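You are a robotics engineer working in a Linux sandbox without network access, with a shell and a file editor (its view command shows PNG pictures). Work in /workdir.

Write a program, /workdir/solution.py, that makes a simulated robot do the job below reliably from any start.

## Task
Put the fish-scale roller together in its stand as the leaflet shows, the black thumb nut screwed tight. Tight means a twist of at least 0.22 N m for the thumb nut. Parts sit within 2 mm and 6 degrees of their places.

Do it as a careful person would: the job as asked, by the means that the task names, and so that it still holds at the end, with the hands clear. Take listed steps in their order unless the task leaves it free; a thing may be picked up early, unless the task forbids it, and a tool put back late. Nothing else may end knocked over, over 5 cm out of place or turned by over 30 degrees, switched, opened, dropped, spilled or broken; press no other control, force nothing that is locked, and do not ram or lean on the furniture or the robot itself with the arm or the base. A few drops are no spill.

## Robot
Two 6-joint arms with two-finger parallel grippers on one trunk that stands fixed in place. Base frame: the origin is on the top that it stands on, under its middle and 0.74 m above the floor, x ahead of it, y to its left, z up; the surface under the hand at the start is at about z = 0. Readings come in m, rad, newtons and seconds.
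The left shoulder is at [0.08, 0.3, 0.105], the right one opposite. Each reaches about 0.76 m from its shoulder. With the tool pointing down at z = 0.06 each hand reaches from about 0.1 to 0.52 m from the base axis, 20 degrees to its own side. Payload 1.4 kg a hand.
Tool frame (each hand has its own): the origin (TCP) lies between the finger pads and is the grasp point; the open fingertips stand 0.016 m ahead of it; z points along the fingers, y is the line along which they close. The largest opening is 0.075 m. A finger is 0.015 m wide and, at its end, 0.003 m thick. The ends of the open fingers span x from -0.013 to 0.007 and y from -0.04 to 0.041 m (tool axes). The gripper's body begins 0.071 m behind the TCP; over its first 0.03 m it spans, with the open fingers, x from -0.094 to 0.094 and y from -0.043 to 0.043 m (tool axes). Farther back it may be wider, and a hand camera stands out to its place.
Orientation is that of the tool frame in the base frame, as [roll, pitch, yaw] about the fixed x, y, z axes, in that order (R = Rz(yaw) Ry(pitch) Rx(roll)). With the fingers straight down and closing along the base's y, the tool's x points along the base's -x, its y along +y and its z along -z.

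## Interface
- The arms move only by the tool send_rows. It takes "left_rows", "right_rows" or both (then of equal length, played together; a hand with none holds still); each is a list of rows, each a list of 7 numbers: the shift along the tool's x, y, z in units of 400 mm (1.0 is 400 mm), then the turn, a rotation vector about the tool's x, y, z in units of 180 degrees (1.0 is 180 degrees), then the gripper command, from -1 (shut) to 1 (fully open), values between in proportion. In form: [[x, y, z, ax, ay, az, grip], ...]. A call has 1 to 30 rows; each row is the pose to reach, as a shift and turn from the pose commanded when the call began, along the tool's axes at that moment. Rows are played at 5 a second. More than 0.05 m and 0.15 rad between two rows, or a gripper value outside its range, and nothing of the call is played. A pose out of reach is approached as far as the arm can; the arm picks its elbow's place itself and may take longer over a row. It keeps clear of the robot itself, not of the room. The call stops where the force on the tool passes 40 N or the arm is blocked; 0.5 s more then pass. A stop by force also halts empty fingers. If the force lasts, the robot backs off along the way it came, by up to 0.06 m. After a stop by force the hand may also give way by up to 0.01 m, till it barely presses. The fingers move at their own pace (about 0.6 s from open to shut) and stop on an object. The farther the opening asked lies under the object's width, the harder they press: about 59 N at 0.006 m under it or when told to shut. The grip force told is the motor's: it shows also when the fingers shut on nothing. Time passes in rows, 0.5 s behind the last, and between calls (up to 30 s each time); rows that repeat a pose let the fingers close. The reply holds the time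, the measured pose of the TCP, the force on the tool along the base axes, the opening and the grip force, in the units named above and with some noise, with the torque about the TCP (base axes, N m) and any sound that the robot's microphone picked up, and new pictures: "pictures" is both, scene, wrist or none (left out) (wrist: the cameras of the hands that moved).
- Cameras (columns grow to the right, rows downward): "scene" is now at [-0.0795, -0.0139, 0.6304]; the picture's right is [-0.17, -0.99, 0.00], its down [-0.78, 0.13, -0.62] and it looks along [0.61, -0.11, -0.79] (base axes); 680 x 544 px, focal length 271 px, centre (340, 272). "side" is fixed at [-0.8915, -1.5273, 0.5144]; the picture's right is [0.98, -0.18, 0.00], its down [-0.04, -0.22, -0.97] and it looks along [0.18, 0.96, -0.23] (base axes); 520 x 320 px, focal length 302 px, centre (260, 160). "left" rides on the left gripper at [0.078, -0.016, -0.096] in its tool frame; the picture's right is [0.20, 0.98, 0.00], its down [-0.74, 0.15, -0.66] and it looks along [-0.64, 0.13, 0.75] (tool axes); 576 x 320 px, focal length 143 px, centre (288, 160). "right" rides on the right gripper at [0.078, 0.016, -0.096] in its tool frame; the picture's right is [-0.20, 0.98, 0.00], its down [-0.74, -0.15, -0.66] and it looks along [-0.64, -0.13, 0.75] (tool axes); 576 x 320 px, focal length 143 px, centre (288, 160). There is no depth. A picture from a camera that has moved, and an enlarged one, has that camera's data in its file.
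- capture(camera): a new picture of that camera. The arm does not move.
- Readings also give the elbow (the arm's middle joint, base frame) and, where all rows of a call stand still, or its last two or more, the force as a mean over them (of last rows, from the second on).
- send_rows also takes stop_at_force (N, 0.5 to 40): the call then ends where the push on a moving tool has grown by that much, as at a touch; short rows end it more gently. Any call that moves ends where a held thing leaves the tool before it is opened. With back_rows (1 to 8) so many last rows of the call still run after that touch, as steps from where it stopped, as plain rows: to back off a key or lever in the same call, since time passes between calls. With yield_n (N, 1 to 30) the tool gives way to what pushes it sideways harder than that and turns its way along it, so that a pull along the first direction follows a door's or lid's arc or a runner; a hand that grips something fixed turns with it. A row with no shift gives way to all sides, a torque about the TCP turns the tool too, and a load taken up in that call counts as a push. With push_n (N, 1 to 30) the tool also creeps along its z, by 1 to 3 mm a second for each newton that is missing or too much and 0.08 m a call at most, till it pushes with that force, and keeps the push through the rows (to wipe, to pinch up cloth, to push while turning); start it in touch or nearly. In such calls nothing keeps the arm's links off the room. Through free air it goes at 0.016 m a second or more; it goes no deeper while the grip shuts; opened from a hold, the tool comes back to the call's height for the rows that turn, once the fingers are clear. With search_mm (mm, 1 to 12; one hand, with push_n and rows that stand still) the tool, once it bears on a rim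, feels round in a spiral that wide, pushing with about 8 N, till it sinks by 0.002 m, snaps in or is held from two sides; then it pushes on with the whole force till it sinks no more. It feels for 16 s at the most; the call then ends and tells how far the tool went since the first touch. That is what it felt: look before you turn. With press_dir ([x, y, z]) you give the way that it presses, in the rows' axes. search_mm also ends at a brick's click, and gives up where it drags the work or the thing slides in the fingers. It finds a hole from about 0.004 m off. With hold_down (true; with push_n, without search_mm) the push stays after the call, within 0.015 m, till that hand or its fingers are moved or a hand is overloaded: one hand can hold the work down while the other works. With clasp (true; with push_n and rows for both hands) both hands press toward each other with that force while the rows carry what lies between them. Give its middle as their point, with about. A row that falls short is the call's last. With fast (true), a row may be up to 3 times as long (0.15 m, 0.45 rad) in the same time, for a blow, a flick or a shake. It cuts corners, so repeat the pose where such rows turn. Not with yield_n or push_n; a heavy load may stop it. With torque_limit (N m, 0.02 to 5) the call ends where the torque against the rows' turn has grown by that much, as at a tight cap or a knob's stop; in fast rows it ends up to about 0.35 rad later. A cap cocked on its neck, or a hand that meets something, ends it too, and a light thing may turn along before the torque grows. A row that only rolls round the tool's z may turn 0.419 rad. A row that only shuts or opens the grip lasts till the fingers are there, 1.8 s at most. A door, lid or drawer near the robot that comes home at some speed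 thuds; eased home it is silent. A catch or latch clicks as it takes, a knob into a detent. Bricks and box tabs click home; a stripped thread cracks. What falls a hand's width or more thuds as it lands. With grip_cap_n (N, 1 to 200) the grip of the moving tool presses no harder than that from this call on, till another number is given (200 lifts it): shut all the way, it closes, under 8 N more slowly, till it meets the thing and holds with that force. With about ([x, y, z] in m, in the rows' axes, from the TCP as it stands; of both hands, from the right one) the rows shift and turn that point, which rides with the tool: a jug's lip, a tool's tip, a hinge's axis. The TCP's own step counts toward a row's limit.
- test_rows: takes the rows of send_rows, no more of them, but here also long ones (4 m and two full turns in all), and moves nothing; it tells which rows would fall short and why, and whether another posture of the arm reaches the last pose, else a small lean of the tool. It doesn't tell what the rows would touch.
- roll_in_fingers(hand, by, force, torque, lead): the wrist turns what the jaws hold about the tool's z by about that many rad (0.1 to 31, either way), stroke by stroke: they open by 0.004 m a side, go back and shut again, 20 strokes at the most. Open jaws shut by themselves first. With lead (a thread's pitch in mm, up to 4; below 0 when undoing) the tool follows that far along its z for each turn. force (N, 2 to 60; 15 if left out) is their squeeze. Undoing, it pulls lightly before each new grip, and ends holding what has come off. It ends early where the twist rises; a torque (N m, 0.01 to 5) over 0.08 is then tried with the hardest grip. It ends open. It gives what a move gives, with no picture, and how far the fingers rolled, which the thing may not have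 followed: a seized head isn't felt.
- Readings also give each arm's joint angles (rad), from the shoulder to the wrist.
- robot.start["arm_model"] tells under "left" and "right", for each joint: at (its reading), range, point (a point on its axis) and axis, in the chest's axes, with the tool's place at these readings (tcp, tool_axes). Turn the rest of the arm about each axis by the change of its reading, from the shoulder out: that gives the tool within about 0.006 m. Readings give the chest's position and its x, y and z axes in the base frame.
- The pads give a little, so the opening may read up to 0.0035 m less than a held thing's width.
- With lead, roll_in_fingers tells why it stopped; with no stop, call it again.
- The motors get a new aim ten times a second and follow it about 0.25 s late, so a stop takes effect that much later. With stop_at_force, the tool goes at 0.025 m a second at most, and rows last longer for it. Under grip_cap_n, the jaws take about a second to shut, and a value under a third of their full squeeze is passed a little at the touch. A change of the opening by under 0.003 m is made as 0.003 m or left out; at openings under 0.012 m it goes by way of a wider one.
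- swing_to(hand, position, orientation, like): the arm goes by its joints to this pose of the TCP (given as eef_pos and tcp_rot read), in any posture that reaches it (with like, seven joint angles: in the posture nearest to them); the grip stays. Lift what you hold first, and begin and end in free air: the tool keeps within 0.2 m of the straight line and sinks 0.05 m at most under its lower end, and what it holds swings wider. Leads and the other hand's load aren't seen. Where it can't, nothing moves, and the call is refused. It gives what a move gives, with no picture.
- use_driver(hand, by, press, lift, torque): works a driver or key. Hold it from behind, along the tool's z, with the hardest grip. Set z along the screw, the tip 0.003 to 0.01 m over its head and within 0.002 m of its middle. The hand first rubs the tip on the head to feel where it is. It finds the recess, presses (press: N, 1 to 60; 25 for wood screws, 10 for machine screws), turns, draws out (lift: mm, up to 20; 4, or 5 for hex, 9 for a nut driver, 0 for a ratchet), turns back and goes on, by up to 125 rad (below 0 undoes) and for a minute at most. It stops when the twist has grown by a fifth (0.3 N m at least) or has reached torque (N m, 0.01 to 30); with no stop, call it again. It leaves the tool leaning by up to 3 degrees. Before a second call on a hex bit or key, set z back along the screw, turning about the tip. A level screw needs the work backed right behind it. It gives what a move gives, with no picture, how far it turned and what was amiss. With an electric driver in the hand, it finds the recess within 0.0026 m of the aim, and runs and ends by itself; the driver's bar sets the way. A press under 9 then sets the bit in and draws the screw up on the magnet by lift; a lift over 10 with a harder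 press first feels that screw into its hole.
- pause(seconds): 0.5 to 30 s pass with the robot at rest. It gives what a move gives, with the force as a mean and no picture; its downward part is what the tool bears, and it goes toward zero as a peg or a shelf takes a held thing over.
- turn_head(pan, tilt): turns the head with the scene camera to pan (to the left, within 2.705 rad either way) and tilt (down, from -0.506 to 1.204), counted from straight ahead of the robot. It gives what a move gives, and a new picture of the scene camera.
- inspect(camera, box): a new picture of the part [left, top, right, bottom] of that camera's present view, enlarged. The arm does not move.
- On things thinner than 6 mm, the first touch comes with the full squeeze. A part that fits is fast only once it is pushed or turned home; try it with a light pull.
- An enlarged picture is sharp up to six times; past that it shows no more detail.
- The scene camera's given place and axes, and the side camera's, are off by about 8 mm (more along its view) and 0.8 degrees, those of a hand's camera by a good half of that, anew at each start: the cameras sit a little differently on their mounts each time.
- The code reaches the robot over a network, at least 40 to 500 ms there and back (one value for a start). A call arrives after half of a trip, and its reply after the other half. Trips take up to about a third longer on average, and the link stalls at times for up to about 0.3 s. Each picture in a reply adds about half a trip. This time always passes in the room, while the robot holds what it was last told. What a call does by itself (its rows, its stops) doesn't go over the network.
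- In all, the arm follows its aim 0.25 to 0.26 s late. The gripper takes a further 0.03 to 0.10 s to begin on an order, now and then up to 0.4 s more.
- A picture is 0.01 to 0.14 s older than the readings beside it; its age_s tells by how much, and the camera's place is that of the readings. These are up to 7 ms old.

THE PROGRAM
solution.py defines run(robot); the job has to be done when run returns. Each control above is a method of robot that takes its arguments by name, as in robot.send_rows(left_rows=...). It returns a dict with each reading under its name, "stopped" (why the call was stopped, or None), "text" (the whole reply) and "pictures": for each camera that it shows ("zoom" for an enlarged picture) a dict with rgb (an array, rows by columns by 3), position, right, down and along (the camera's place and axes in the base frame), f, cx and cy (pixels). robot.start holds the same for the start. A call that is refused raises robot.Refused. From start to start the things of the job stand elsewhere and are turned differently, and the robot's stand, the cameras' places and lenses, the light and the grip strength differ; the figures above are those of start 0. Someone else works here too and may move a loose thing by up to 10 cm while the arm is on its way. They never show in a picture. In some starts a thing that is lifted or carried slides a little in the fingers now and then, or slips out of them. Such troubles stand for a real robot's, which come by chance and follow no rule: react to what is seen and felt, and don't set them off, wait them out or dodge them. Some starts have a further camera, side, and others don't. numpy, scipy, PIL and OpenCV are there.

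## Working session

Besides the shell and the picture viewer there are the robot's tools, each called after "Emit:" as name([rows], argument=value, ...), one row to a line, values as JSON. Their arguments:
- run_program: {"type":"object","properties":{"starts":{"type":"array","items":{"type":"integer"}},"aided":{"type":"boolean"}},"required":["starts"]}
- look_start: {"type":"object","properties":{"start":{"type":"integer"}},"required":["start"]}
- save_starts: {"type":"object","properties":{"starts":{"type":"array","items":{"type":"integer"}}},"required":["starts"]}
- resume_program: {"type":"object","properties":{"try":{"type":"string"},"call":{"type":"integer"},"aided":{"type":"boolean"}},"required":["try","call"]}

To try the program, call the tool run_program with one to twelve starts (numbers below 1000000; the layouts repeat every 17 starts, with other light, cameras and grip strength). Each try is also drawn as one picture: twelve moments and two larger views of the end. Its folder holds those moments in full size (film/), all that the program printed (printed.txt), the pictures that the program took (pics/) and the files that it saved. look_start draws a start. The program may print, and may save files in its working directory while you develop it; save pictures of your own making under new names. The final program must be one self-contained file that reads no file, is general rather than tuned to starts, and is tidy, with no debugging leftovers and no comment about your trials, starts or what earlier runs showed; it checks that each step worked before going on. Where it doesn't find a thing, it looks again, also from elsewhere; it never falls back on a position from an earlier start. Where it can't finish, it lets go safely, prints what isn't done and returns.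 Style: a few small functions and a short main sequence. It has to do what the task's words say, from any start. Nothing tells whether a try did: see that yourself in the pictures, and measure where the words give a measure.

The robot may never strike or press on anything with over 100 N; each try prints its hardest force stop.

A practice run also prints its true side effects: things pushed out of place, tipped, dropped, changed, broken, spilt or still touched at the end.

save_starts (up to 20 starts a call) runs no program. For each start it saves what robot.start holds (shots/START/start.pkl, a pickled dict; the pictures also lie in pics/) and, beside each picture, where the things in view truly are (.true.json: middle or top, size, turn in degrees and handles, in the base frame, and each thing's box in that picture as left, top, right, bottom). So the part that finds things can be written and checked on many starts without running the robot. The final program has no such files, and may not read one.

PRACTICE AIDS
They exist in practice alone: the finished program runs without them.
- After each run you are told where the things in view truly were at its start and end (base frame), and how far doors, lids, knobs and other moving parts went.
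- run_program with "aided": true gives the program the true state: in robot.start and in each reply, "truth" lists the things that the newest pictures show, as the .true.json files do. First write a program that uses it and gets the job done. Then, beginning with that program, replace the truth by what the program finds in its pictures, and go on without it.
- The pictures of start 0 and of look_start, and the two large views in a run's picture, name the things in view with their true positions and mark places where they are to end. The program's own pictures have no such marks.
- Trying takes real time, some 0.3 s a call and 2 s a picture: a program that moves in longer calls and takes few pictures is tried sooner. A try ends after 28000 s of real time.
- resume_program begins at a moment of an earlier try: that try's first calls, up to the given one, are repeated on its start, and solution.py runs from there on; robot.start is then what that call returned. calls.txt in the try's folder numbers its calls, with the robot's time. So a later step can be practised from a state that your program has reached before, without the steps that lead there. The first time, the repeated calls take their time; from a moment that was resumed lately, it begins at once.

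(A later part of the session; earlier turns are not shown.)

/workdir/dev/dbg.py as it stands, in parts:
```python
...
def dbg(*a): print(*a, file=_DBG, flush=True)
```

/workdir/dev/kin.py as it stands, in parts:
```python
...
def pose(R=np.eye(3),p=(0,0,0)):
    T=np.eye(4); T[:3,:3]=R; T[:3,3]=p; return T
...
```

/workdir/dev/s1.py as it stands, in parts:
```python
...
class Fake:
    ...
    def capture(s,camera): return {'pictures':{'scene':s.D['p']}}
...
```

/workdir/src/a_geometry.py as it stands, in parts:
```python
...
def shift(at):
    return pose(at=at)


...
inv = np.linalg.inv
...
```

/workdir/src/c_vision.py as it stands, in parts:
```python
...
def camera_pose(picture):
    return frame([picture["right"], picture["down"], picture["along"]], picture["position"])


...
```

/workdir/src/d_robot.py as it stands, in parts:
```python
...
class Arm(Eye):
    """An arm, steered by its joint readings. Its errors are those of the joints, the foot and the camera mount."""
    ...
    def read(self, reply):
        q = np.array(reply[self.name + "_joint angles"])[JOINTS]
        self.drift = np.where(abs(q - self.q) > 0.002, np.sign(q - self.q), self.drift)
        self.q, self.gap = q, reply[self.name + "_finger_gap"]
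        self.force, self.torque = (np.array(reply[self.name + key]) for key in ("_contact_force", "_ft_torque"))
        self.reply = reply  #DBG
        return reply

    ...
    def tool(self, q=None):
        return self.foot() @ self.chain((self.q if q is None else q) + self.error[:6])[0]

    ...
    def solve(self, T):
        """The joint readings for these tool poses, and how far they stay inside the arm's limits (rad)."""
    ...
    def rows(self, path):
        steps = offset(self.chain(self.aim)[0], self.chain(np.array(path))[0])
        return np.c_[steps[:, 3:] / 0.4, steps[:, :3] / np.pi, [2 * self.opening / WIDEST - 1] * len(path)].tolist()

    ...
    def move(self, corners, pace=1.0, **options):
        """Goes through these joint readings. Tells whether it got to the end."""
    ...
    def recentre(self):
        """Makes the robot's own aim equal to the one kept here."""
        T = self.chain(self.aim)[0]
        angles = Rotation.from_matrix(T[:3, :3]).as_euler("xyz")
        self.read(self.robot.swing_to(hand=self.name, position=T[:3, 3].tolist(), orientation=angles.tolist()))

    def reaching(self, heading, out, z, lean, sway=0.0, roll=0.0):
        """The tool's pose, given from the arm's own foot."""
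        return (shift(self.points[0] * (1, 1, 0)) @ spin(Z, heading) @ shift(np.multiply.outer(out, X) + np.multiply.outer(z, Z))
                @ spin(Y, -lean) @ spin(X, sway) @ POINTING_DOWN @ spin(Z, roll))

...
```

```bash
cd /workdir && cat src/c_vision.py src/d_robot.py
```

```text
# ---------------------------------------------------------------- pictures

def camera_pose(picture):
    return frame([picture["right"], picture["down"], picture["along"]], picture["position"])


class View:
    """A picture together with the pose of its camera."""

    def __init__(self, picture, T):
        self.T, self.f, self.grains = T, picture["f"], {}
        self.centre = np.array([picture["cx"], picture["cy"]]) - 0.5
        self.rgb = np.asarray(picture["rgb"], np.float32) / 255
        self.size = np.array(self.rgb.shape[1::-1])
        self.lab = cv2.GaussianBlur(cv2.cvtColor(self.rgb, cv2.COLOR_RGB2Lab), (0, 0), 0.7) * np.float32([1, 1.5, 1.5])

    def pixels(self, local):
        return local[..., :2] / np.maximum(local[..., 2:], 1e-3) * self.f + self.centre

    def project(self, points):
        return self.pixels(apply(inv(self.T), points))

    def shows(self, points):
        uv = self.project(points)
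        return ((uv > 3) & (uv < self.size - 4)).all(-1)

    def ground(self, uv, z):
        """The points at height z that these pixels show."""
        d = (np.asarray(uv, float) - self.centre) / self.f
        ray = np.concatenate([d, np.ones_like(d[..., :1])], axis=-1) @ self.T[:3, :3].T
        return self.T[:3, 3] + ray * (z - self.T[2, 3]) / ray[..., 2:]

    def grain(self, scale):
        if scale not in self.grains:
            self.grains[scale] = grain(self.lab, scale)
        return self.grains[scale]


def grain(image, scale):
    """Which way the edges of an image run, at a scale in pixels: the cosine and sine of twice their normal's angle."""
    soft = cv2.GaussianBlur(image, (0, 0), 0.6 * scale) * scale
    twice = np.sum((cv2.Sobel(soft, -1, 1, 0) + 1j * cv2.Sobel(soft, -1, 0, 1)) ** 2, axis=2)
    twice /= abs(twice) + 200
    return cv2.GaussianBlur(np.float32(np.dstack([twice.real, twice.imag])), (0, 0), 0.7 * scale)


def sample(image, uv):
    grid = np.float32(uv).reshape(-1, uv.shape[-2], 2)
    values = cv2.remap(image, grid[..., 0], grid[..., 1], cv2.INTER_LINEAR, borderMode=cv2.BORDER_REPLICATE)
    return values.reshape(*uv.shape[:-1], -1)


def nearest_edges(view, uv, normals, reach):
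    """How far along each normal the picture has its nearest clear edge, and how clear that is."""
    steps = np.arange(-reach - 1, reach + 1.01, 0.5)
    across = uv[:, None] + steps[:, None] * normals[:, None]
    profile = sum(sample(view.lab, across + k * normals[:, None, ::-1] * (1, -1)) for k in (-1.2, 0, 1.2)) / 3
    slope = np.linalg.norm(profile[:, 2:] - profile[:, :-2], axis=2)
    before, here, after, steps = slope[:, :-2], slope[:, 1:-1], slope[:, 2:], steps[2:-2]
    peak = (here >= before) & (here >= after)
    best = np.arange(len(uv)), (peak * np.sqrt(here) * np.exp(-0.7 * (steps / reach) ** 2)).argmax(1)
    a, b, c = before[best], here[best], after[best]
    fraction = np.clip((c - a) / np.maximum(2 * b - a - c, 1e-6), -1, 1)
    return steps[best[1]] + 0.25 * fraction, np.clip((b - 0.6) / 3, 0, 1) * peak.any(1)


def edge_rates(view, T, points, normals):
    """How the edge points move along their normals as the thing turns and shifts."""
    M = inv(view.T) @ T
    local = apply(M, points)
    rate = (np.c_[normals, -(normals * local[:, :2]).sum(1) / local[:, 2]] * view.f / local[:, 2:]) @ M[:3, :3]
    return np.c_[np.cross(points, rate), rate]


def fit(shape, views, T, reaches=(10, 6, 3, 2), spread=(0.2, 0.2, 0.2, 0.02, 0.02, 0.02), screens=()):
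    """Moves a shape onto the edges in the views. Gives its pose, the share of edges that match, and the certainty."""
    guess, prior = T, np.diag(1 / np.square(spread))
    for reach in reaches:
        found = [(view, *shape.edges(view, T, screens)) for view in views]
        found = [(edge_rates(view, T, points, normals), *nearest_edges(view, uv, normals, reach))
                 for view, points, uv, normals in found if len(points) > 8]
        if not found:
            return T, 0.0, prior
        rates, miss, clear = map(np.concatenate, zip(*found))
        step, pull = np.zeros(6), prior @ offset(guess, T)
        for scale in np.geomspace(reach / 1.5, max(0.5, reach / 5), 6):
            weight = clear / (1 + ((miss - rates @ step) / scale) ** 2) ** 2 / (2 * scale) ** 2
            certainty = rates.T @ (rates * weight[:, None]) + prior
            step = np.linalg.solve(certainty, rates.T @ (weight * miss) - pull)
        T = moved(T, step)
    return T, np.mean((abs(miss - rates @ step) < 1) & (clear > 0.2)), certainty


def slide(shape, view, T, span, screens=()):
    """Shifts a shape across the view, by up to span, to where its edges match best. Gives its pose and a score."""
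    points, uv, normals = shape.edges(view, T, screens, gap=7)
    if len(points) <= 8:
        return T, 0.0
    metres = apply(inv(view.T) @ T, points)[:, 2].mean() / view.f
    stride = int(span / metres / 14) + 1
    steps = np.arange(-span / metres, span / metres + 0.1, stride)
    shifts = np.stack(np.meshgrid(steps, steps), axis=-1).reshape(-1, 2)
    twice = (normals @ (1, 1j)) ** 2
    score = (sample(view.grain(stride), uv + shifts[:, None]) * np.c_[twice.real, twice.imag]).sum(2).clip(0).mean(1)
    return shift(view.T[:3, :2] @ shifts[score.argmax()] * metres) @ T, score.max()


# ---------------------------------------------------------------- the robot

JOINTS = [0, 1, 3, 4, 5, 6]
POINTING_DOWN = spin(Y, np.pi)
WIDEST = 75 * MM
PLAY = np.array([0.004, 0.011, 0.011, 0.011, 0.007, 0.007])  # how far friction holds each joint back, rad

# Balls (x, z, radius) that cover a finger, and (x, y, z, radius) that cover the gripper and its camera.
FINGER_BALLS = np.array([(6, 14.5, 1.5), (5.5, 9, 2), (5, 3, 2.5), (4.5, -4, 3), (3.5, -11, 4), (2, -20, 5.5),
                         (0, -31, 8), (-3, -45, 11), (-3, 14.5, 1.5), (-8, 9, 2), (-12, 3, 2), (-17, -4, 2),
                         (-23, -11, 2), (-32, -18, 2), (-44, -26, 3), (-58, -34, 3), (-73, -40, 3), (-90, -47, 4),
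                         (-4, 0, 2.5), (-12, -18, 4), (-25, -34, 6), (-48, -46, 7)]) * MM
GRIPPER_BALLS = np.array([(x, y, -75, 18) for x in (-77, -55, -33, -11) for y in (-45, -22, 0, 22, 45)]
                         + [(-45, 0, z, 34) for z in (-105, -135, -165)]
                         + [(86, 14, -106, 22), (86, -14, -106, 22), (50, 0, -116, 16), (15, 0, -116, 14)]) * MM


def finger_solids(gap):
    lower = [(7.5, 0, 16), (-4.6, 0, 16), (8, 2.5, 16), (-4.6, 2.5, 16)]
    middle = [(7.5, 0, -11), (8, 7.5, -11), (-25, 0, -11), (-25, 3, -11)]
    upper = [(7.5, 0, -57), (8, 27, -57), (-95, 0, -45), (-95, 3, -57)]
    return [Solid((np.array(middle + end) * MM + Y * gap / 2) * (1, side, 1)) for side in (1, -1) for end in (lower, upper)]


def hand_balls(gap):
    x, z, r = FINGER_BALLS.T
    return np.concatenate([np.c_[x, side * (gap / 2 + r), z, r] for side in (1, -1)] + [GRIPPER_BALLS])


class Eye:
    """A camera of the robot. Its subclasses tell where it is."""

    def __init__(self, robot, name):
        picture = robot.start["pictures"][name]
        self.robot, self.name = robot, name
        self.f, self.size = picture["f"], np.array(np.shape(picture["rgb"])[1::-1])

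    def look(self, points=None, margin=0.0):
        """The whole picture, or an enlarged one that holds these points with a margin round them."""
        if points is None:
            return View(self.robot.capture(camera=self.name)["pictures"][self.name], self.camera())
        local = apply(inv(self.camera()), np.atleast_2d(points))
        depth = np.maximum(local[:, 2:], 0.03)
        low, high = (np.clip((local[:, :2] + m) / depth * self.f + self.size / 2, 0, self.size) for m in (-margin, margin))
        half = self.size / 2 * np.clip(((high.max(0) - low.min(0)) / self.size).max(), 1 / 6, 1)
        middle = np.clip((low.min(0) + high.max(0)) / 2, half, self.size - half)
        box = np.r_[middle - half, middle + half].round().astype(int).tolist()
        return View(self.robot.inspect(camera=self.name, box=box)["pictures"]["zoom"], self.camera())


class Head(Eye):
    ERRORS = np.r_[[0.012] * 3, 0.007, 0.007, 0.014]

    def __init__(self, robot):
        super().__init__(robot, "scene")
        self.mount, self.error, self.q = camera_pose(robot.start["pictures"]["scene"]), np.zeros(6), None

    def camera(self, q=None):
        return moved(self.mount, self.error)


class Arm(Eye):
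    """An arm, steered by its joint readings. Its errors are those of the joints, the foot and the camera mount."""
    ERRORS = np.r_[0.012, 0.012, 0.015, 0.04, 0.04, 0.04, 0.02, 0.02, 0.001, [0.012] * 3, [0.007] * 3, 0.003, 0.003, 0.007]
    SQUARE = np.radians([0, 30, 75, 75, 90, 0])  # the readings with the tool straight ahead and pointing down

    def __init__(self, robot, name):
        super().__init__(robot, name)
        model, chest = robot.start["arm_model"][name], np.array(robot.start["chest position"])
        self.zero, self.limits, points, axes = (np.array(model[key])[JOINTS] for key in ("at", "range", "point", "axis"))
        self.points, self.axes = points + chest, unit(axes)
        self.tcp = frame(model["tool_axes"], model["tcp"] + chest)
        self.error, self.opening, self.q, self.drift = np.zeros(18), WIDEST, self.zero, np.zeros(6)
        self.read(robot.start)
        self.aim = self.q
        self.mount = inv(self.chain(self.q)[0]) @ camera_pose(robot.start["pictures"][name])

    def read(self, reply):
        q = np.array(reply[self.name + "_joint angles"])[JOINTS]
        self.drift = np.where(abs(q - self.q) > 0.002, np.sign(q - self.q), self.drift)
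        self.q, self.gap = q, reply[self.name + "_finger_gap"]
        self.force, self.torque = (np.array(reply[self.name + key]) for key in ("_contact_force", "_ft_torque"))
        self.reply = reply  #DBG
        return reply

    def chain(self, q):
        """The tool's pose and the joints' places as the robot itself reckons them."""
        T, joints = np.broadcast_to(np.eye(4), q.shape[:-1] + (4, 4)), []
        for i, (point, axis) in enumerate(zip(self.points, self.axes)):
            joints.append(T[..., :3, :3] @ point + T[..., :3, 3])
            link = spin(axis, q[..., i] - self.zero[i])
            link[..., :3, 3] = point - link[..., :3, :3] @ point
            T = T @ link
        return T @ self.tcp, np.stack(joints, axis=-2)

    def foot(self):
        return moved(shift(self.points[0]), self.error[6:12]) @ shift(-self.points[0])

    def tool(self, q=None):
        return self.foot() @ self.chain((self.q if q is None else q) + self.error[:6])[0]

    def camera(self, q=None):
        return moved(self.tool(q) @ self.mount, self.error[12:])

    def solve(self, T):
        """The joint readings for these tool poses, and how far they stay inside the arm's limits (rad)."""
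        home, joints = self.chain(self.SQUARE)
        wrist, targets = np.r_[joints[5, :2], joints[4, 2]], (inv(self.foot()) @ T).reshape(-1, 4, 4) @ inv(home)
        out = targets[:, :3, :3] @ wrist + targets[:, :3, 3] - joints[0]
        heading = np.arctan2(out[:, 1], out[:, 0])
        pitch, sway, roll = Rotation.from_matrix((spin(Z, -heading) @ targets)[:, :3, :3]).as_euler("YXZ").T
        rise, upper, fore, hand = np.diff([*joints[:4], wrist], axis=0) @ (1j, 0, 1)
        span = out[:, 2] + 1j * np.hypot(out[:, 0], out[:, 1]) - rise - hand * np.exp(1j * pitch)
        stretch = (abs(span) ** 2 - abs(upper) ** 2 - abs(fore) ** 2) / (2 * abs(upper * fore))
        elbow = np.arccos(stretch.clip(-1, 1)) - np.angle(fore / upper)
        shoulder = np.angle(span / (upper + fore * np.exp(1j * elbow)))
        q = self.SQUARE + np.c_[-heading, shoulder, elbow, pitch - shoulder - elbow, sway, roll] - self.error[:6]
        room = np.c_[q - self.limits[:, 0], self.limits[:, 1] - q, 1.25 - abs(sway), 2 * (0.985 - stretch)].min(1)
        return q.reshape(*T.shape[:-2], 6), room.reshape(T.shape[:-2])

    def rows(self, path):
        steps = offset(self.chain(self.aim)[0], self.chain(np.array(path))[0])
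        return np.c_[steps[:, 3:] / 0.4, steps[:, :3] / np.pi, [2 * self.opening / WIDEST - 1] * len(path)].tolist()

    def spaced(self, corners, pace=1.0):
        """A path through these joint readings, in steps short enough for one row each."""
        path = [self.aim]
        for q in corners:
            trace = self.chain(np.linspace(path[-1], q, 9))[0]
            step = np.linalg.norm(offset(trace[:-1], trace[1:]).reshape(8, 2, 3), axis=2) / (0.13, 0.04)
            path += list(np.linspace(path[-1], q, int(8 * step.max() / pace) + 2)[1:])
        return np.array(path[1:])

    def allows(self, corners):
        """Whether the robot finds this path within reach and clear of its own body."""
        path = self.spaced(corners)
        path = path[np.linspace(0, len(path) - 1, min(len(path), 30)).round().astype(int)]
        self.said = self.robot.test_rows(**{self.name + "_rows": self.rows(path)})["text"]  #DBG
        return "fall short" not in self.said  #DBG
        return "fall short" not in self.robot.test_rows(**{self.name + "_rows": self.rows(path)})["text"]

    def move(self, corners, pace=1.0, **options):
        """Goes through these joint readings. Tells whether it got to the end."""
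        path = self.spaced(corners, pace)
        for piece in np.array_split(path, (len(path) + 29) // 30):
            reply = self.read(self.robot.send_rows(**{self.name + "_rows": self.rows(piece)}, **options))
            if reply["stopped"] or "out of reach" in reply["text"]:
                dbg("STOP", self.name, reply["stopped"], reply["text"][:200])  #DBG
                self.aim = self.q
                return False
            self.aim = piece[-1]
        return True

    def recentre(self):
        """Makes the robot's own aim equal to the one kept here."""
        T = self.chain(self.aim)[0]
        angles = Rotation.from_matrix(T[:3, :3]).as_euler("xyz")
        self.read(self.robot.swing_to(hand=self.name, position=T[:3, 3].tolist(), orientation=angles.tolist()))

    def reaching(self, heading, out, z, lean, sway=0.0, roll=0.0):
        """The tool's pose, given from the arm's own foot."""
        return (shift(self.points[0] * (1, 1, 0)) @ spin(Z, heading) @ shift(np.multiply.outer(out, X) + np.multiply.outer(z, Z))
                @ spin(Y, -lean) @ spin(X, sway) @ POINTING_DOWN @ spin(Z, roll))

    def parked(self):
        return self.solve(self.reaching(0.8 * np.sign(self.points[0, 1]), 0.21, 0.22, 0.4))[0]
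```

```bash
cd /workdir && cat src/e_search.py dev/mk.sh dev/dbg.py dev/lib.py dev/s1.py
```

```text
# ---------------------------------------------------------------- finding things

CELL = 3 * MM
TOP = np.stack(np.meshgrid(np.arange(-0.06, 0.9, CELL), np.arange(-0.48, 0.66, CELL)), axis=-1)  # the bench, as a map


def from_above(view, image, z):
    return sample(image, view.project(np.dstack([TOP, np.full(TOP.shape[:2], z)])))


def find_upright(thing, view):
    """Tries every place and turn on the bench for a large thing. Gives its pose and how well it matches."""
    lines = np.concatenate(thing.shape.creases)
    lines = lines[lines[:, 0, 2] == lines[:, 1, 2]]
    pad = int(np.linalg.norm(lines[..., :2], axis=2).max() / CELL) + 2
    maps = {z: np.pad(grain(from_above(view, view.lab, z), 1), ((pad, pad), (pad, pad), (0, 0))) for z in set(lines[:, 0, 2])}
    tries = []
    for yaw in np.arange(0, 2 * np.pi / thing.turns, 3 / pad):
        score = 0
        for z, top in maps.items():
            stencil = np.zeros((2 * pad + 1, 2 * pad + 1, 2), np.float32)
            for a, b in apply(spin(Z, yaw), lines[lines[:, 0, 2] == z])[..., :2] / CELL + pad:
                twice = 2 * np.arctan2(*(b - a)[::-1])
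                cv2.line(stencil, a.round().astype(int), b.round().astype(int), (-np.cos(twice), -np.sin(twice)))
            score = score + cv2.matchTemplate(top, stencil, cv2.TM_CCORR)
        tries.append((score.max(), pose(Z * yaw, [*TOP.reshape(-1, 2)[score.argmax()], 0])))
    tries.sort(key=lambda t: -t[0])
    fits = [fit(thing.shape, [view], T, (3, 2, 2), (0.004, 0.004, 0.05, 0.02, 0.02, 0.004)) for _, T in tries[:4]]
    return max(fits, key=lambda f: f[1])[:2]


def likeness(view, colour, bench):
    """How much each pixel looks like this colour, given as the logarithm of its ratio to the bench's colour."""
    ratio = np.log((cv2.GaussianBlur(view.rgb, (0, 0), 0.8) + 0.02) / (bench + 0.02))
    light = ratio.mean(2)
    tint = ratio - light[..., None]
    strength = np.linalg.norm(tint, axis=2) + 1e-6
    if isinstance(colour, str):
        return np.float32(np.clip((light if colour == "white" else -0.8 * light) / 0.25 - 0.6, 0, 1) * np.clip(3 - strength / 0.12, 0, 1))
    return np.float32(np.clip((tint @ unit(colour - np.mean(colour)) / strength - 0.8) / 0.12, 0, 1) * np.clip(strength / 0.15 - 0.8, 0, 1))


def blobs(part, view, bench, count):
    """The places on the bench that look most like a patch of the part's colour and size."""
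    top = from_above(view, likeness(view, part.colour, bench), 0.02)[..., 0]
    r = part.width / 2 / CELL
    score = cv2.GaussianBlur(top, (0, 0), 0.8 * r) - 1.5 * cv2.GaussianBlur(top, (0, 0), 2 * r)
    peaks = (score == cv2.dilate(score, np.ones((9, 9)))) & (score > 0.02)
    return [np.r_[at, 0.02] for at in TOP[peaks][np.argsort(-score[peaks])[:count]]]


def attitudes(part):
    """Ways in which a part may stand, lean or lie."""
    long = part.points[:, 2].max() > 0.1
    leans = [(0, 1)] + ([(30, 16), (60, 32), (80, 36), (98, 36)] if long else [(20, 6), (40, 10), (65, 12), (90, 16)])
    return [spin(Z, way) @ spin(Y, lean * DEG) @ spin(Z, turn)
            for lean, ways in leans + [(180, 1)] * (part.turns == 8)
            for way in np.arange(ways) * 2 * np.pi / ways
            for turn in (np.arange(3) * 2 * np.pi / 3 / part.turns if part.turns else [0])]


def fill(part, view, T, bench):
    """How much of the part's body shows its colour."""
    body = part.shape.solids[0].points
    inside = body.mean(0) + (body - body.mean(0)) * np.linspace(0.5, 0.95, len(body))[np.arange(len(body)) * 7 % len(body), None]
    return sample(likeness(view, part.colour, bench), view.project(apply(T, inside))).mean()


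def examine(part, view, at, bench):
    """Fits the part, however it lies, to what the view shows round a place. Gives its pose and how well it matches."""
    tries, pixel = [], view.project(at)
    for A in attitudes(part):
        height = apply(A, part.middle)[2] - apply(A, part.points)[:, 2].min() + 0.008
        tries.append(slide(part.shape, view, shift(view.ground(pixel, height)) @ A @ shift(-part.middle), 0.012 + part.middle[2] / 2))
    tries.sort(key=lambda t: -t[1])
    fits = [fit(part.shape, [view], T, (6, 4, 3, 2, 2), (0.3, 0.3, 0.3, 0.015, 0.015, 0.015)) for T, _ in tries[:14]]
    T, match, _ = max(fits, key=lambda f: f[1] - 0.02 * tilt(f[0]))
    return T, match * min(1, fill(part, view, T, bench) / 0.3)


#!/bin/bash
# usage: mk.sh [experiment.py]  -> debug build of solution.py
cd /workdir; cat src/a_*.py dev/dbg.py src/[b-z]_*.py ${1:+dev/$1} > solution.py; python3 -m py_compile solution.py && wc -l solution.py
import pickle as _pickle
np.set_printoptions(precision=2, suppress=True, linewidth=190)
_DBG = open("dbg.txt", "w")
U = np.array([57.3] * 3 + [1000] * 3)
def dbg(*a): print(*a, file=_DBG, flush=True)
import pickle,json,sys,glob
from PIL import Image
def load_src(*names):
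    for n in names:
        for f in sorted(glob.glob(f'/workdir/src/{n}_*.py')): exec(compile(open(f).read(),f,'exec'),globals())
load_src('a','b','c')
np.set_printoptions(precision=2,suppress=True,linewidth=170)
U=np.array([57.3]*3+[1000]*3)
def draw(view,items,scale=1,screens=()):
    im=cv2.resize((view.rgb*255).astype(np.uint8),None,fx=scale,fy=scale,interpolation=cv2.INTER_CUBIC)
    for shape,T,col in items:
        for u in shape.edges(view,T,screens)[1]: cv2.circle(im,tuple(np.round(((u+0.5)*scale-0.5)*16).astype(int)),10,col,-1,cv2.LINE_AA,4)
    return im
def save(ims,name='a',cols=2):
    h=max(i.shape[0] for i in ims); w=max(i.shape[1] for i in ims)
    ims=[np.pad(i,((0,h-i.shape[0]),(0,w-i.shape[1]),(0,0))) for i in ims]
    while len(ims)%cols: ims.append(ims[0]*0)
    Image.fromarray(np.vstack([np.hstack(ims[i:i+cols]) for i in range(0,len(ims),cols)])).save(f'/workdir/pics/{name}.png')
def things(s): return json.load(open(f'/workdir/shots/{s}/pics/000_scene.true.json'))['things']
def tpose(t,z=0): return pose(Z*t['yaw']*DEG,[*t['centre'][:2],z])
def hull_lines(shape,view,T):
    M=inv(view.T)@T
    return [view.pixels(apply(M,x)) for x in [loop(s.points[cv2.convexHull(view.pixels(apply(M,s.points)).astype(np.float32),returnPoints=False)[:,0]]) for s in shape.solids]+shape.creases]
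def sdist(S,E,n):
    a=S[:,0];d=S[:,1]-a; t=(((E[:,None]-a)*d).sum(2)/(d*d).sum(1).clip(1e-9)).clip(0,1)
    D=E[:,None]-(a+t[...,None]*d); j=(D*D).sum(2).argmin(1); D=D[np.arange(len(E)),j]
    return np.linalg.norm(D,axis=1)*np.sign((D*n).sum(1))
def joint(make,th,ths,items,poses,psig,reaches=(8,5,3,2,2)):
    th=np.array(th,float); th0=th.copy(); P0=[p.copy() for p in poses]; n=len(th); ths=np.array(ths,float); psig=np.array(psig)
    for reach in reaches:
        rows=[];rs=[];ws=[];gs=[]; sh=make(th); shs=[make(th+0.03*e) for e in np.eye(n)]
        for v,k,scr in items:
            T=poses[k]; P,uv,nn=sh.edges(v,T,scr)
            if len(P)<8: continue
            g=np.argmin([abs(sdist(S,uv,nn)) for S in hull_lines(sh,v,T)],0)
            d,w=nearest_edges(v,uv,nn,reach); Jm=np.zeros((len(d),n+6*len(poses))); Jm[:,n+6*k:n+6*k+6]=edge_rates(v,T,P,nn)
            S0=hull_lines(sh,v,T)
            for i in range(n):
                S=hull_lines(shs[i],v,T)
                for gi in np.unique(g): Jm[g==gi,i]=-(sdist(S[gi],uv[g==gi],nn[g==gi])-sdist(S0[gi],uv[g==gi],nn[g==gi]))/0.03
            rows.append(Jm);rs.append(d);ws.append(w);gs.append(g)
        Jm,d,w,g=map(np.concatenate,(rows,rs,ws,gs)); Pm=np.diag(1/np.square(np.r_[ths,np.tile(psig,len(poses))]))
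        x0=np.r_[th-th0,np.concatenate([offset(a,b) for a,b in zip(P0,poses)])]; x=np.zeros(len(x0))
        for sc in np.geomspace(reach/1.5,max(0.5,reach/5),6):
            u=w/(1+((d-Jm@x)/sc)**2)**2/(4*sc*sc); H=Jm.T@(Jm*u[:,None]); x=np.linalg.solve(H+Pm,Jm.T@(u*d)-Pm@x0)
        th+=x[:n]; poses=[moved(p,x[n+6*k:n+6*k+6]) for k,p in enumerate(poses)]
    r=d-Jm@x
    print('th',th.round(2).tolist(),'\nsd',np.sqrt(np.diag(inv(H+Pm)))[:n].round(2).tolist(),'\ninliers by group',{int(i):round(float(np.mean((abs(r[g==i])<0.7)*(w[g==i]>0.2))),2) for i in np.unique(g)})
    return th,poses
from lib import *
import lib,time
lib.dbg=print; load_src('d','e'); from lib import *
class Fake:
    def __init__(s,D):
        s.D=D; s.start=D['start']; p=D['p']; big=cv2.resize(p['rgb'],None,fx=6,fy=6,interpolation=cv2.INTER_CUBIC)
        for z in D['Z']:
            k=6*p['f']/z['f']; M=np.array([[k,0,6*p['cx']-.5-k*(z['cx']-.5)],[0,k,6*p['cy']-.5-k*(z['cy']-.5)]])
            im=cv2.imdecode(z['rgb'],1); m=cv2.warpAffine(im[...,0]*0+255,M,big.shape[1::-1])>60
            big[m]=cv2.warpAffine(im,M,big.shape[1::-1],borderMode=cv2.BORDER_REPLICATE)[m]
        s.big=big
    def capture(s,camera): return {'pictures':{'scene':s.D['p']}}
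    def inspect(s,camera,box):
        l,t,r,b=box; k=680/(r-l); p=s.D['p']
        im=cv2.resize(s.big[6*t:6*b,6*l:6*r],None,fx=k/6,fy=k/6,interpolation=cv2.INTER_AREA)
        return {'pictures':{'zoom':dict(rgb=im,f=p['f']*k,cx=(p['cx']-l)*k,cy=(p['cy']-t)*k)}}
def tname(n): return {'handle':'roller handle','stand':'roller stand','pan':'roller pan'}.get(n,n.replace('lower ','').replace('upper ',''))
if __name__=='__main__':
  ims=[];big=[]
  for s in map(int,sys.argv[1:]):
    D=pickle.load(open(glob.glob(f'../runs/00[89]_start{s}/log.pkl')[0],'rb')); R=Fake(D); head=Head(R); v=head.look(); t0=time.time()
    tr=lambda n:[t for t in things(s) if t['name']==tname(n)]
    stand=make_stand(); T,q0=find_upright(stand,v); z=head.look(T[:3,3]+Z*.03,.09); T,q,_=fit(stand.shape,[z],T,(10,6,3,2))
    S=tpose(tr('stand')[0]); S=min((S@spin(Z,k*np.pi/2) for k in range(4)),key=lambda A:np.linalg.norm(offset(A,T)[:3]))
    head.mount=S@inv(T)@head.mount; v=head.look(); out=f'{s} stand {q0:.2f} {q:.2f}'; items=[]
    for th in(make_pan(),make_leaflet()):
        T,q=find_upright(th,v); o=offset(tpose(tr(th.name)[0]),T)*U; out+=f' {th.name} {q:.2f} {o[2]:.0f}d {np.linalg.norm(o[3:]):.0f}'; items.append((th.shape,T,(255,0,0)))
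    big.append(draw(v,items,2)[40:800,150:1150]); out+=f' t{time.time()-t0:.0f}'
    bench=np.median(from_above(v,v.rgb,0)[60:280,50:160],axis=(0,1))
    for p in make_parts():
        if 'upper' in p.name: continue
        out+='\n   '+p.name
        for at in blobs(p,v,bench,4):
            z=head.look(at,.05); T,q=examine(p,z,at,bench); c=apply(T,Z*p.points[:,2].max()/2); t=min(tr(p.name),key=lambda t:np.linalg.norm(c-t['centre'])); e=np.linalg.norm(c-t['centre'])*1000
            if e<35:
                out+=f' [{q:.2f} e{e:.0f} t{tilt(T)/DEG:.0f}/{t["tilt"]}]'; u=z.project(c).astype(int); h=90 if p.turns!=4 else 170
                im=np.pad(draw(z,[(p.shape,T,(255,0,0))]),((h,h),(h,h),(0,0)))[u[1]:u[1]+2*h,u[0]:u[0]+2*h]; ims.append(cv2.resize(im,(180,180),interpolation=cv2.INTER_AREA))
            else: out+=f' x{q:.2f}'
    print(out.replace('\n  ',' |').replace('lower stitch ','').replace(' spacer','').replace('scale ','').replace('thumb ',''),f't{time.time()-t0:.0f}',flush=True)
  save(ims,'a'+sys.argv[1],7); save(big[:2],'b'+sys.argv[1])
```

View /workdir/start0/pics/000_scene.png

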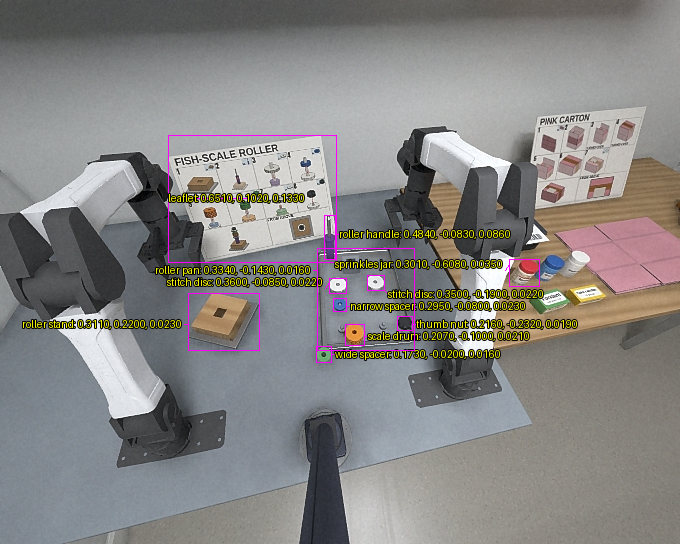

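```bash
cd /workdir && ls pics runs | head -80; cat dev/arm0.py | head -150; cat dev/e5.py; python3 -c "
import json
for t in json.load(open('shots/0/pics/000_scene.true.json'))['things']: print(t)"
```

```text
pics:
a.png
a0.png
a9.png
all0.png
all1.png
all2.png
b.png
b0.png
b9.png
m1.png
m2.png

runs:
002_start0
003_start0
004_start12
004_start16
004_start3
004_start8
005_start16
005_start3
005_start7
006_start16
006_start3
007_start12
007_start3
008_start0
008_start1
008_start2
008_start3
008_start4
008_start5
008_start6
008_start7
008_start8
009_start10
009_start11
009_start12
009_start13
009_start14
009_start15
009_start16
009_start9
import pickle
from scipy.optimize import least_squares
np.set_printoptions(precision=2,suppress=True,linewidth=170)
LOG=[]
def place(p): return pose(Rot.from_matrix(np.array([p['right'],p['down'],p['along']]).T).as_matrix(),p['position'])
class Arm(Kin):
    def __init__(s,robot,side):
        super().__init__(robot.start,side); s.robot=robot; s.side=side; s.grip=1.0
        s.bias=np.zeros(6); s.shift=np.zeros(6)
        s.read(robot.start); s.cmd=s.q.copy(); s.mount=inv(s.fk(s.q))@place(robot.start['pictures'][side]); s.f=robot.start['pictures'][side]['f']
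        s.home=np.array([0,np.pi/6,np.pi*5/12,np.pi*5/12,np.pi/2,0]); s.H,s.P,s.A=s.fk(s.home,True)
        s.W=np.array([s.P[5,0],s.P[5,1],s.P[4,2]])
    def solve(s,T):
        T=np.asarray(T); sh=T.shape[:-2]; T=T.reshape(-1,4,4)
        R=T[:,:3,:3]@s.H[:3,:3].T; W=T[:,:3,3]+R@(s.W-s.H[:3,3])-s.P[0]
        az=np.arctan2(W[:,1],W[:,0]); e=(Rot.from_rotvec(-az[:,None]*UP)*Rot.from_matrix(R)).as_euler('YXZ')
        c=lambda p:p[...,2]+1j*p[...,0]
        w=W[:,2]+1j*np.hypot(W[:,0],W[:,1])-c(s.P[1]-s.P[0])-c(s.W-s.P[3])*np.exp(1j*e[:,0])
        a,b=c(s.P[2]-s.P[1]),c(s.P[3]-s.P[2]); k=(abs(w)**2-abs(a)**2-abs(b)**2)/(2*abs(a*b))
        q3=np.arccos(k.clip(-1,1))-np.angle(b/a); q2=np.angle(w/(a+b*np.exp(1j*q3)))
        q=s.home+np.c_[az*s.A[0,2],q2,q3,e[:,0]-q2-q3,e[:,1]*s.A[4,0],e[:,2]*s.A[5,2]]-s.bias
        room=np.minimum(np.minimum(q-s.lo,s.hi-q).min(1),(0.985-k)*2)
        return q.reshape(*sh,6),room.reshape(sh)
    def read(s,r):
        s.r=r; n=s.side
        s.Tr=pose(Rot.from_euler('xyz',r[n+'_tcp_rot']).as_matrix(),r[n+'_eef_pos'])
        s.q=np.array(r[n+'_joint angles'])[J]; s.F=np.array(r[n+'_contact_force']); s.M=np.array(r[n+'_ft_torque'])
        s.gap=r[n+'_finger_gap']; s.gf=r[n+'_grasp_force']
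    @property
    def T(s): return s.fk(s.q+s.bias)
    @property
    def cam(s): return moved(s.T@s.mount,s.shift)
    def rows(s,qs,grips=None,**kw):
        I=inv(s.fk(s.cmd)); rows=[]
        for i,q in enumerate(qs):
            D=I@s.fk(q); g=s.grip if grips is None else grips[i]
            rows.append([*(D[:3,3]/0.4),*(rotvec(D[:3,:3])/np.pi),g])
        r=s.robot.send_rows(**{s.side+'_rows':[[float(x) for x in row] for row in rows]},**kw)
        s.cmd=np.array(qs[-1]); s.grip=rows[-1][6]; s.read(r)
        if r['stopped']: print('STOPPED',r['stopped'])
        return r
    def goq(s,q,hold=0,**kw):
        d=abs(q-s.cmd); n=int(np.ceil(max(d.sum()/0.14,(d@[.6,.6,.5,.25,.17,.05])/0.04,1)))
        qs=list(np.linspace(s.cmd,q,n+1)[1:])+[q]*hold
        for i in range(0,len(qs),30): r=s.rows(qs[i:i+30],**kw)
        return r
    def go(s,T,**kw):
        q,room=s.solve(T)
        if room<0: print('unreachable',s.side,T[:3,3],q); return
        return s.goq(q,**kw)
    def sync(s):
        T=s.fk(s.cmd); s.read(s.robot.swing_to(hand=s.side,position=T[:3,3].tolist(),orientation=Rot.from_matrix(T[:3,:3]).as_euler('xyz').tolist()))
    def at_(s,p,lean,roll=0,side=0):
        d=np.array(p)-s.pt[0]; az=np.arctan2(d[1],d[0])
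        return pose(turn(UP*az)@turn([side,0,0])@tool(0,lean,roll),p)
    def look(s,X,rad): return zoom(s.robot,s.side,s.cam,s.f,np.array([576,320]),X,rad)
def zoom(robot,name,C,f,size,X,rad):
    Y=apply(inv(C),X); uv=Y[:2]/Y[2]*f+size/2
    h=size*np.clip(2*rad*f/Y[2]/size[1],1/6,1)/2; uv=np.clip(uv,h,size-h)
    p=robot.inspect(camera=name,box=[int(round(x)) for x in (*(uv-h),*(uv+h))])['pictures']['zoom']
    v=View(p,C); v.raw=p; return v
def truth(r,name): return [t for t in r['truth'] if t['name']==name]
def keep(tag,v,**k): LOG.append(dict(tag=tag,p=v.raw,C=v.T,**k))
class Rig:
    def __init__(s,robot):
        s.robot=robot; s.L=Arm(robot,'left'); s.R=Arm(robot,'right'); s.shift=np.zeros(6); s.obs=[]
        p=robot.start['pictures']['scene']; s.head=place(p); s.f=p['f']
    def look(s,X,rad): return zoom(s.robot,'scene',s.cam,s.f,np.array([680,544]),X,rad)
    @property
    def cam(s): return moved(s.head,s.shift)
    def sight(s,eye):
        v=eye.look(s.S[:3,3],0.1); best=(0,)
        T,_=slide(STAND,v,s.S,0.05)
        for R in((16,10,6,3,2),(30,20,12,6,3,2)):
            U,q,H=fit(STAND,[v],T,R); U,q,H=fit(STAND_TOP,[v],U,(3,2,2))
            if q>best[0]: best=(q,U,H)
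        q,U,H=best
        dbg('sight',getattr(eye,'side','scene'),round(q,2),offset(s.S,U)*([57.3]*3+[1000]*3))
        if q>0.9:
            cov=np.linalg.inv(H+np.eye(6))+np.diag(np.square([0.002]*3+[0.0006]*3))
            s.obs.append((eye,getattr(eye,'q',None),inv(v.T)@U,np.linalg.inv(np.linalg.cholesky(cov)))); s.adjust()
    def adjust(s):
        sig=np.r_[([0.012,0.012,0.015,0.03,0.03,0.03]+[0.007]*3+[0.003,0.003,0.007])*2,[0.012]*3,0.006,0.006,0.012,1,1,1]
        def put(x):
            x=x*sig; s.L.bias,s.L.shift,s.R.bias,s.R.shift,s.shift=x[:30].reshape(5,6)
            s.S=pose(turn(UP*x[30]),[x[31],x[32],0.045])
        def res(x):
            put(x); r=[x[:30]]
            for eye,q,M,W in s.obs:
                C=s.cam if q is None else moved(eye.fk(q+eye.bias)@eye.mount,eye.shift)
                r.append(W@offset(C@M,s.S))
            return np.concatenate(r)
        o=least_squares(res,np.r_[np.r_[s.L.bias,s.L.shift,s.R.bias,s.R.shift,s.shift]/sig[:30],rotvec(s.S[:3,:3])[2],s.S[:2,3]],method='lm'); put(o.x); s.cost=o.cost
    def calibrate(s):
        t=truth(s.robot.start,'roller stand')[0]; s.S=pose(turn(UP*np.radians(t['yaw'])),[*t['centre'][:2],0.045])
        L,R=s.L,s.R; L.sync(); R.sync(); s.sight(s)
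        for lean,roll,side,dz in [(0.35,0,0,0.15),(0.1,0.9,0,0.12),(0.1,-0.9,0,0.12),(-0.1,0,0,0.1),(0.8,0,0.5,0.1),(0.8,0,-0.5,0.1),(0.8,0,0,0.09)]:
            L.go(L.at_(s.S[:3,3]+[0,0,dz],lean,roll,side)); s.sight(L)
        L.go(L.at_([0.2,0.45,0.2],0.35)); R.go(R.at_([0.3,-0.3,0.21],0.5))
        d=unit(np.r_[(s.S[:3,3]-R.pt[0])[:2],0])
        for lean,roll,side,back in [(0.5,0,0,0.1),(0.6,0.7,0,0.08),(0.6,-0.7,0,0.08),(0.9,0,0.4,0.08),(0.9,0,-0.4,0.08),(0.5,0,0,0.2)]:
            p=R.pt[0]+d*min(0.45,np.linalg.norm((s.S[:3,3]-R.pt[0])[:2])-back); p[2]=0.2
            R.go(R.at_(p,lean,roll,side)); s.sight(R)
        print('cost',s.cost,len(s.obs),'stand',s.S[:3,3]*1000,np.degrees(rotvec(s.S[:3,:3])),t['centre'],t['yaw'])
        for A in (L,R): print(A.side,np.degrees(A.bias),np.degrees(A.shift[:3]),A.shift[3:]*1000)
        print('scene',np.degrees(s.shift[:3]),s.shift[3:]*1000)
def settle(A,q,tag=''):
    for i in range(7):
        e=q-A.q; T=A.fk(q); E=A.fk(A.q)
        print('  settle',tag,i,'err',(E[:3,3]-T[:3,3])*1000,'e',e*1000,'lag',(A.cmd-A.q)*1000)
        if i==6: break
        A.rows([A.cmd+e])
DBG=open('dbg.txt','w')
def dbg(*a): print(*a,file=DBG,flush=True)
def test(A,q):
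    n=8; I=inv(A.fk(A.cmd)); rows=[]
    for x in np.linspace(A.cmd,q,n+1)[1:]:
        D=I@A.fk(x); rows.append([*(D[:3,3]/0.4),*(rotvec(D[:3,:3])/np.pi),A.grip])
    return A.robot.test_rows(**{A.side+'_rows':np.array(rows).tolist()})
def run(robot):
    head=Head(robot); arms=[Arm(robot,n) for n in('left','right')]
    for a in arms:
        a.recentre(); a.move([a.solve(a.reaching(0,0.3,0.22,0.4))[0],a.solve(a.reaching(0,0.21,0.22,0.4))[0],a.parked()])
    r=robot.capture(camera='scene'); p=r['pictures']['scene']; v=View(p,head.camera())
    uv=v.project(np.array([t['centre'] for t in r['truth'] if t['name'] in('roller stand','roller handle','stitch disc','narrow spacer','scale drum','wide spacer','thumb nut')]))
    lo=(uv.min(0)-55).astype(int); hi=uv.max(0)+55; Z6=[]
    for x in range(lo[0],int(hi[0]),115):
        for y in range(lo[1],int(hi[1]),92):
            z=robot.inspect(camera='scene',box=[x,y,x+115,y+92])['pictures']['zoom']; z=dict(z); z['rgb']=cv2.imencode('.jpg',z['rgb'],[1,97])[1]; Z6.append(z)
    _pickle.dump(dict(p=p,Z=Z6,truth=r['truth'],start=robot.start),open('log.pkl','wb'))
    H=[]; L,R=arms
    R.move([R.solve(R.reaching(-0.3,0.45,0.25,0.7))[0]])
    for a in arms:
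        for s in [1]*14+[-1]*22+[1]*14:
            a.move([a.aim+0.003*s]); H.append((a.name,a.aim,a.q,a.force,a.torque))
    S=[]; rng=np.random.default_rng(int(abs(head.mount[0,3])*1e5))
    while len(S)<70:
        T=L.reaching(rng.uniform(-1.9,0.3),rng.uniform(0.08,0.36),rng.uniform(0.01,0.22),rng.uniform(-0.5,1.2),rng.uniform(-.8,.8),rng.uniform(-2,2)); q,room=L.solve(T)
        if room>0.05:
            path=L.spaced([q]); path=path[np.linspace(0,len(path)-1,min(len(path),30)).round().astype(int)]
            ok=L.allows([q]); S.append((path,ok,L.said))
    _pickle.dump(dict(H=H,S=S),open('exp.pkl','wb'))
{'name': 'roller stand', 'centre': [0.311, 0.22, 0.023], 'size': [0.13, 0.13, 0.045], 'yaw': -114.0, 'tilt': 0, 'foot_top_z': [0.0, 0.045], 'box': [188, 293, 259, 350]}
{'name': 'roller handle', 'centre': [0.484, -0.083, 0.086], 'size': [0.032, 0.032, 0.164], 'yaw': -97.0, 'tilt': 0, 'foot_top_z': [0.004, 0.168], 'box': [324, 215, 335, 259]}
{'name': 'stitch disc', 'centre': [0.35, -0.19, 0.022], 'size': [0.048, 0.048, 0.008], 'yaw': -95.0, 'tilt': 0, 'foot_top_z': [0.018, 0.026], 'box': [367, 275, 384, 290]}
{'name': 'narrow spacer', 'centre': [0.295, -0.08, 0.023], 'size': [0.034, 0.034, 0.01], 'yaw': -95.0, 'tilt': 0, 'foot_top_z': [0.018, 0.028], 'box': [333, 298, 346, 311]}
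{'name': 'scale drum', 'centre': [0.207, -0.1, 0.021], 'size': [0.045, 0.045, 0.026], 'yaw': 101.0, 'tilt': 0, 'foot_top_z': [0.008, 0.034], 'box': [345, 324, 364, 345]}
{'name': 'wide spacer', 'centre': [0.173, -0.02, 0.016], 'size': [0.034, 0.034, 0.016], 'yaw': -167.0, 'tilt': 33, 'foot_top_z': [-0.002, 0.034], 'box': [316, 346, 331, 362]}
{'name': 'stitch disc', 'centre': [0.36, -0.085, 0.022], 'size': [0.048, 0.048, 0.008], 'yaw': -95.0, 'tilt': 0, 'foot_top_z': [0.018, 0.026], 'box': [329, 278, 346, 293]}
{'name': 'thumb nut', 'centre': [0.216, -0.232, 0.019], 'size': [0.034, 0.034, 0.02], 'yaw': 117.0, 'tilt': 5, 'foot_top_z': [0.007, 0.031], 'box': [397, 316, 412, 330]}
{'name': 'roller pan', 'centre': [0.334, -0.143, 0.016], 'size': [0.23, 0.32, 0.032], 'yaw': -95.0, 'tilt': 0, 'foot_top_z': [0.0, 0.032], 'box': [317, 248, 414, 350]}
{'name': 'leaflet', 'centre': [0.651, 0.102, 0.133], 'size': [0.42, 0.193, 0.265], 'yaw': -83.0, 'tilt': 0, 'foot_top_z': [0.0, 0.265], 'box': [168, 135, 336, 262]}
{'name': 'sprinkles jar', 'centre': [0.301, -0.608, 0.035], 'size': [0.044, 0.044, 0.069], 'yaw': -93.0, 'tilt': 0, 'foot_top_z': [0.0, 0.069], 'box': [509, 259, 539, 286]}
{'name': 'garnish pan', 'centre': [0.503, -0.132, -0.247], 'size': [0.23, 0.32, 0.026], 'yaw': -88.0, 'tilt': 0, 'foot_top_z': [-0.26, -0.234]}
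```

```bash
cd /workdir && cat > dev/e6.py <<'E'
def qpose(a):
    r=a.reply; T=pose(Rotation.from_euler('xyz',r[a.name+'_tcp_rot']).as_rotvec(),r[a.name+'_eef_pos']); return a.solve(T)[0]
def run(robot):
    L,R=[Arm(robot,n) for n in('left','right')]; rng=np.random.default_rng(1)
    for a,P in((L,(0,0.24,0.2,0.35)),(R,(0,0.48,0.25,0.75))):
        a.recentre(); T0=a.reaching(*P); a.move([a.solve(T0)[0]])
        dbg(a.name,'rest')
        for i in range(5):
            a.move([a.aim]); dbg((a.q-a.aim)*1e3,(qpose(a)-a.aim)*1e3)
        for i in range(3):
            a.read(robot.capture(camera=a.name)); C=camera_pose(a.reply['pictures'][a.name]); dbg((a.q-a.aim)*1e3,(qpose(a)-a.aim)*1e3,(a.solve(C@inv(a.mount))[0]-a.aim)*1e3)
        for per,amp in((1,0.03),(2,0.018)):
            dbg('dither',per)
            for k in range(7):
                q=a.solve(shift(rng.normal(size=3)*0.006)@T0)[0]; n=24
                path=[q+amp*(1-i/n)*(-1)**(i//per)*np.array([.5,1,-1,.7,.6,.5]) for i in range(n)]+[q]
                a.read(robot.send_rows(**{a.name+'_rows':a.rows(path)})); a.aim=q
                dbg((qpose(a)-q)*1e3,(a.tool(qpose(a))-a.tool(q))[:3,3]*1e3,a.force)
E
dev/mk.sh e6.py
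```

```text
576 solution.py
```

Emit:
run_program(starts=[0], aided=true)

```text
start 0: the program crashed; ended at 6 s after 8 calls; force stops 0; side effects: none; picture: runs/010_start0/film.png
truly, at the start (base frame, m): roller stand middle [0.311, 0.22, 0.023], turned -114.0 degrees; roller handle middle [0.484, -0.083, 0.086], turned -97.0 degrees; stitch disc middle [0.35, -0.19, 0.022], turned -95.0 degrees; narrow spacer middle [0.295, -0.08, 0.023], turned -95.0 degrees; scale drum middle [0.207, -0.1, 0.021], turned 101.0 degrees; wide spacer middle [0.173, -0.02, 0.016], turned -167.0 degrees; stitch disc middle [0.36, -0.085, 0.022], turned -95.0 degrees; thumb nut middle [0.216, -0.232, 0.019], turned 117.0 degrees; roller pan middle [0.334, -0.143, 0.016], turned -95.0 degrees; leaflet middle [0.651, 0.102, 0.133], turned -83.0 degrees; sprinkles jar middle [0.301, -0.608, 0.035], turned -93.0 degrees; garnish pan middle [0.503, -0.132, -0.247], turned -88.0 degrees
truly, at the end (base frame, m): roller stand middle [0.311, 0.22, 0.023], turned -114.0 degrees; roller handle middle [0.484, -0.083, 0.086], turned -97.0 degrees; stitch disc middle [0.35, -0.19, 0.022], turned -95.0 degrees; narrow spacer middle [0.295, -0.08, 0.023], turned -95.0 degrees; scale drum middle [0.207, -0.1, 0.021], turned 101.0 degrees; wide spacer middle [0.173, -0.02, 0.016], turned -167.0 degrees; stitch disc middle [0.36, -0.085, 0.022], turned -95.0 degrees; thumb nut middle [0.216, -0.232, 0.019], turned 117.0 degrees; roller pan middle [0.334, -0.143, 0.016], turned -95.0 degrees; sprinkles jar middle [0.301, -0.608, 0.035], turned -93.0 degrees; leaflet middle [0.651, 0.102, 0.133], turned -83.0 degrees; garnish pan middle [0.503, -0.132, -0.247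], turned -88.0 degrees
Traceback (most recent call last):
  File "solution.py", line 569, in run
    a.read(robot.capture(camera=a.name)); C=camera_pose(a.reply['pictures'][a.name]); dbg((a.q-a.aim)*1e3,(qpose(a)-a.aim)*1e3,(a.solve(C@inv(a.mount))[0]-a.aim)*1e3)
    ~~~~~~^^^^^^^^^^^^^^^^^^^^^^^^^^^^^^
  File "solution.py", line 389, in read
    q = np.array(reply[self.name + "_joint angles"])[JOINTS]
                 ~~~~~^^^^^^^^^^^^^^^^^^^^^^^^^^^^^
KeyError: 'left_joint angles'
```

```bash
cd /workdir && cat $(ls -d runs/* | tail -1)/dbg.txt
```

```text
left rest
[  3.13   8.83 -14.92  13.58  -1.83   5.18] [  4.99   8.93 -13.8   14.85  -1.4    6.2 ]
[  3.13   8.83 -14.92  13.58  -1.83   5.18] [  4.99   8.93 -13.8   14.85  -1.4    6.2 ]
[  3.13   8.83 -14.92  13.58  -1.83   5.18] [  4.99   8.93 -13.8   14.85  -1.4    6.2 ]
[  3.13   8.83 -14.92  13.58  -1.83   5.18] [  4.99   8.93 -13.8   14.85  -1.4    6.2 ]
[  3.13   8.83 -14.92  13.58  -1.83   5.18] [  4.99   8.93 -13.8   14.85  -1.4    6.2 ]
```

```bash
cd /workdir && sed -i "s/a.read(robot.capture(camera=a.name)); C=camera_pose(a.reply\['pictures'\]\[a.name\])/C=camera_pose(robot.capture(camera=a.name)['pictures'][a.name])/; s/for i in range(5)/for i in range(2)/; s/for i in range(3)/for i in range(1)/" dev/e6.py && dev/mk.sh e6.py
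```

```text
576 solution.py
```

Emit:
run_program(starts=[0], aided=true)

```text
start 0: the program ran to its end; ended at 165 s after 38 calls; force stops 0; side effects: none; picture: runs/011_start0/film.png
truly, at the start (base frame, m): roller stand middle [0.311, 0.22, 0.023], turned -114.0 degrees; roller handle middle [0.484, -0.083, 0.086], turned -97.0 degrees; stitch disc middle [0.35, -0.19, 0.022], turned -95.0 degrees; narrow spacer middle [0.295, -0.08, 0.023], turned -95.0 degrees; scale drum middle [0.207, -0.1, 0.021], turned 101.0 degrees; wide spacer middle [0.173, -0.02, 0.016], turned -167.0 degrees; stitch disc middle [0.36, -0.085, 0.022], turned -95.0 degrees; thumb nut middle [0.216, -0.232, 0.019], turned 117.0 degrees; roller pan middle [0.334, -0.143, 0.016], turned -95.0 degrees; leaflet middle [0.651, 0.102, 0.133], turned -83.0 degrees; sprinkles jar middle [0.301, -0.608, 0.035], turned -93.0 degrees; garnish pan middle [0.503, -0.132, -0.247], turned -88.0 degrees
truly, at the end (base frame, m): roller stand middle [0.311, 0.22, 0.023], turned -114.0 degrees; roller handle middle [0.484, -0.083, 0.086], turned -97.0 degrees; stitch disc middle [0.35, -0.19, 0.022], turned -95.0 degrees; narrow spacer middle [0.295, -0.08, 0.023], turned -95.0 degrees; scale drum middle [0.207, -0.1, 0.021], turned 101.0 degrees; wide spacer middle [0.173, -0.02, 0.016], turned -167.0 degrees; stitch disc middle [0.36, -0.085, 0.022], turned -95.0 degrees; thumb nut middle [0.216, -0.232, 0.019], turned 117.0 degrees; roller pan middle [0.334, -0.143, 0.016], turned -95.0 degrees; leaflet middle [0.651, 0.102, 0.133], turned -83.0 degrees; sprinkles jar middle [0.301, -0.608, 0.035], turned -93.0 degrees
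```

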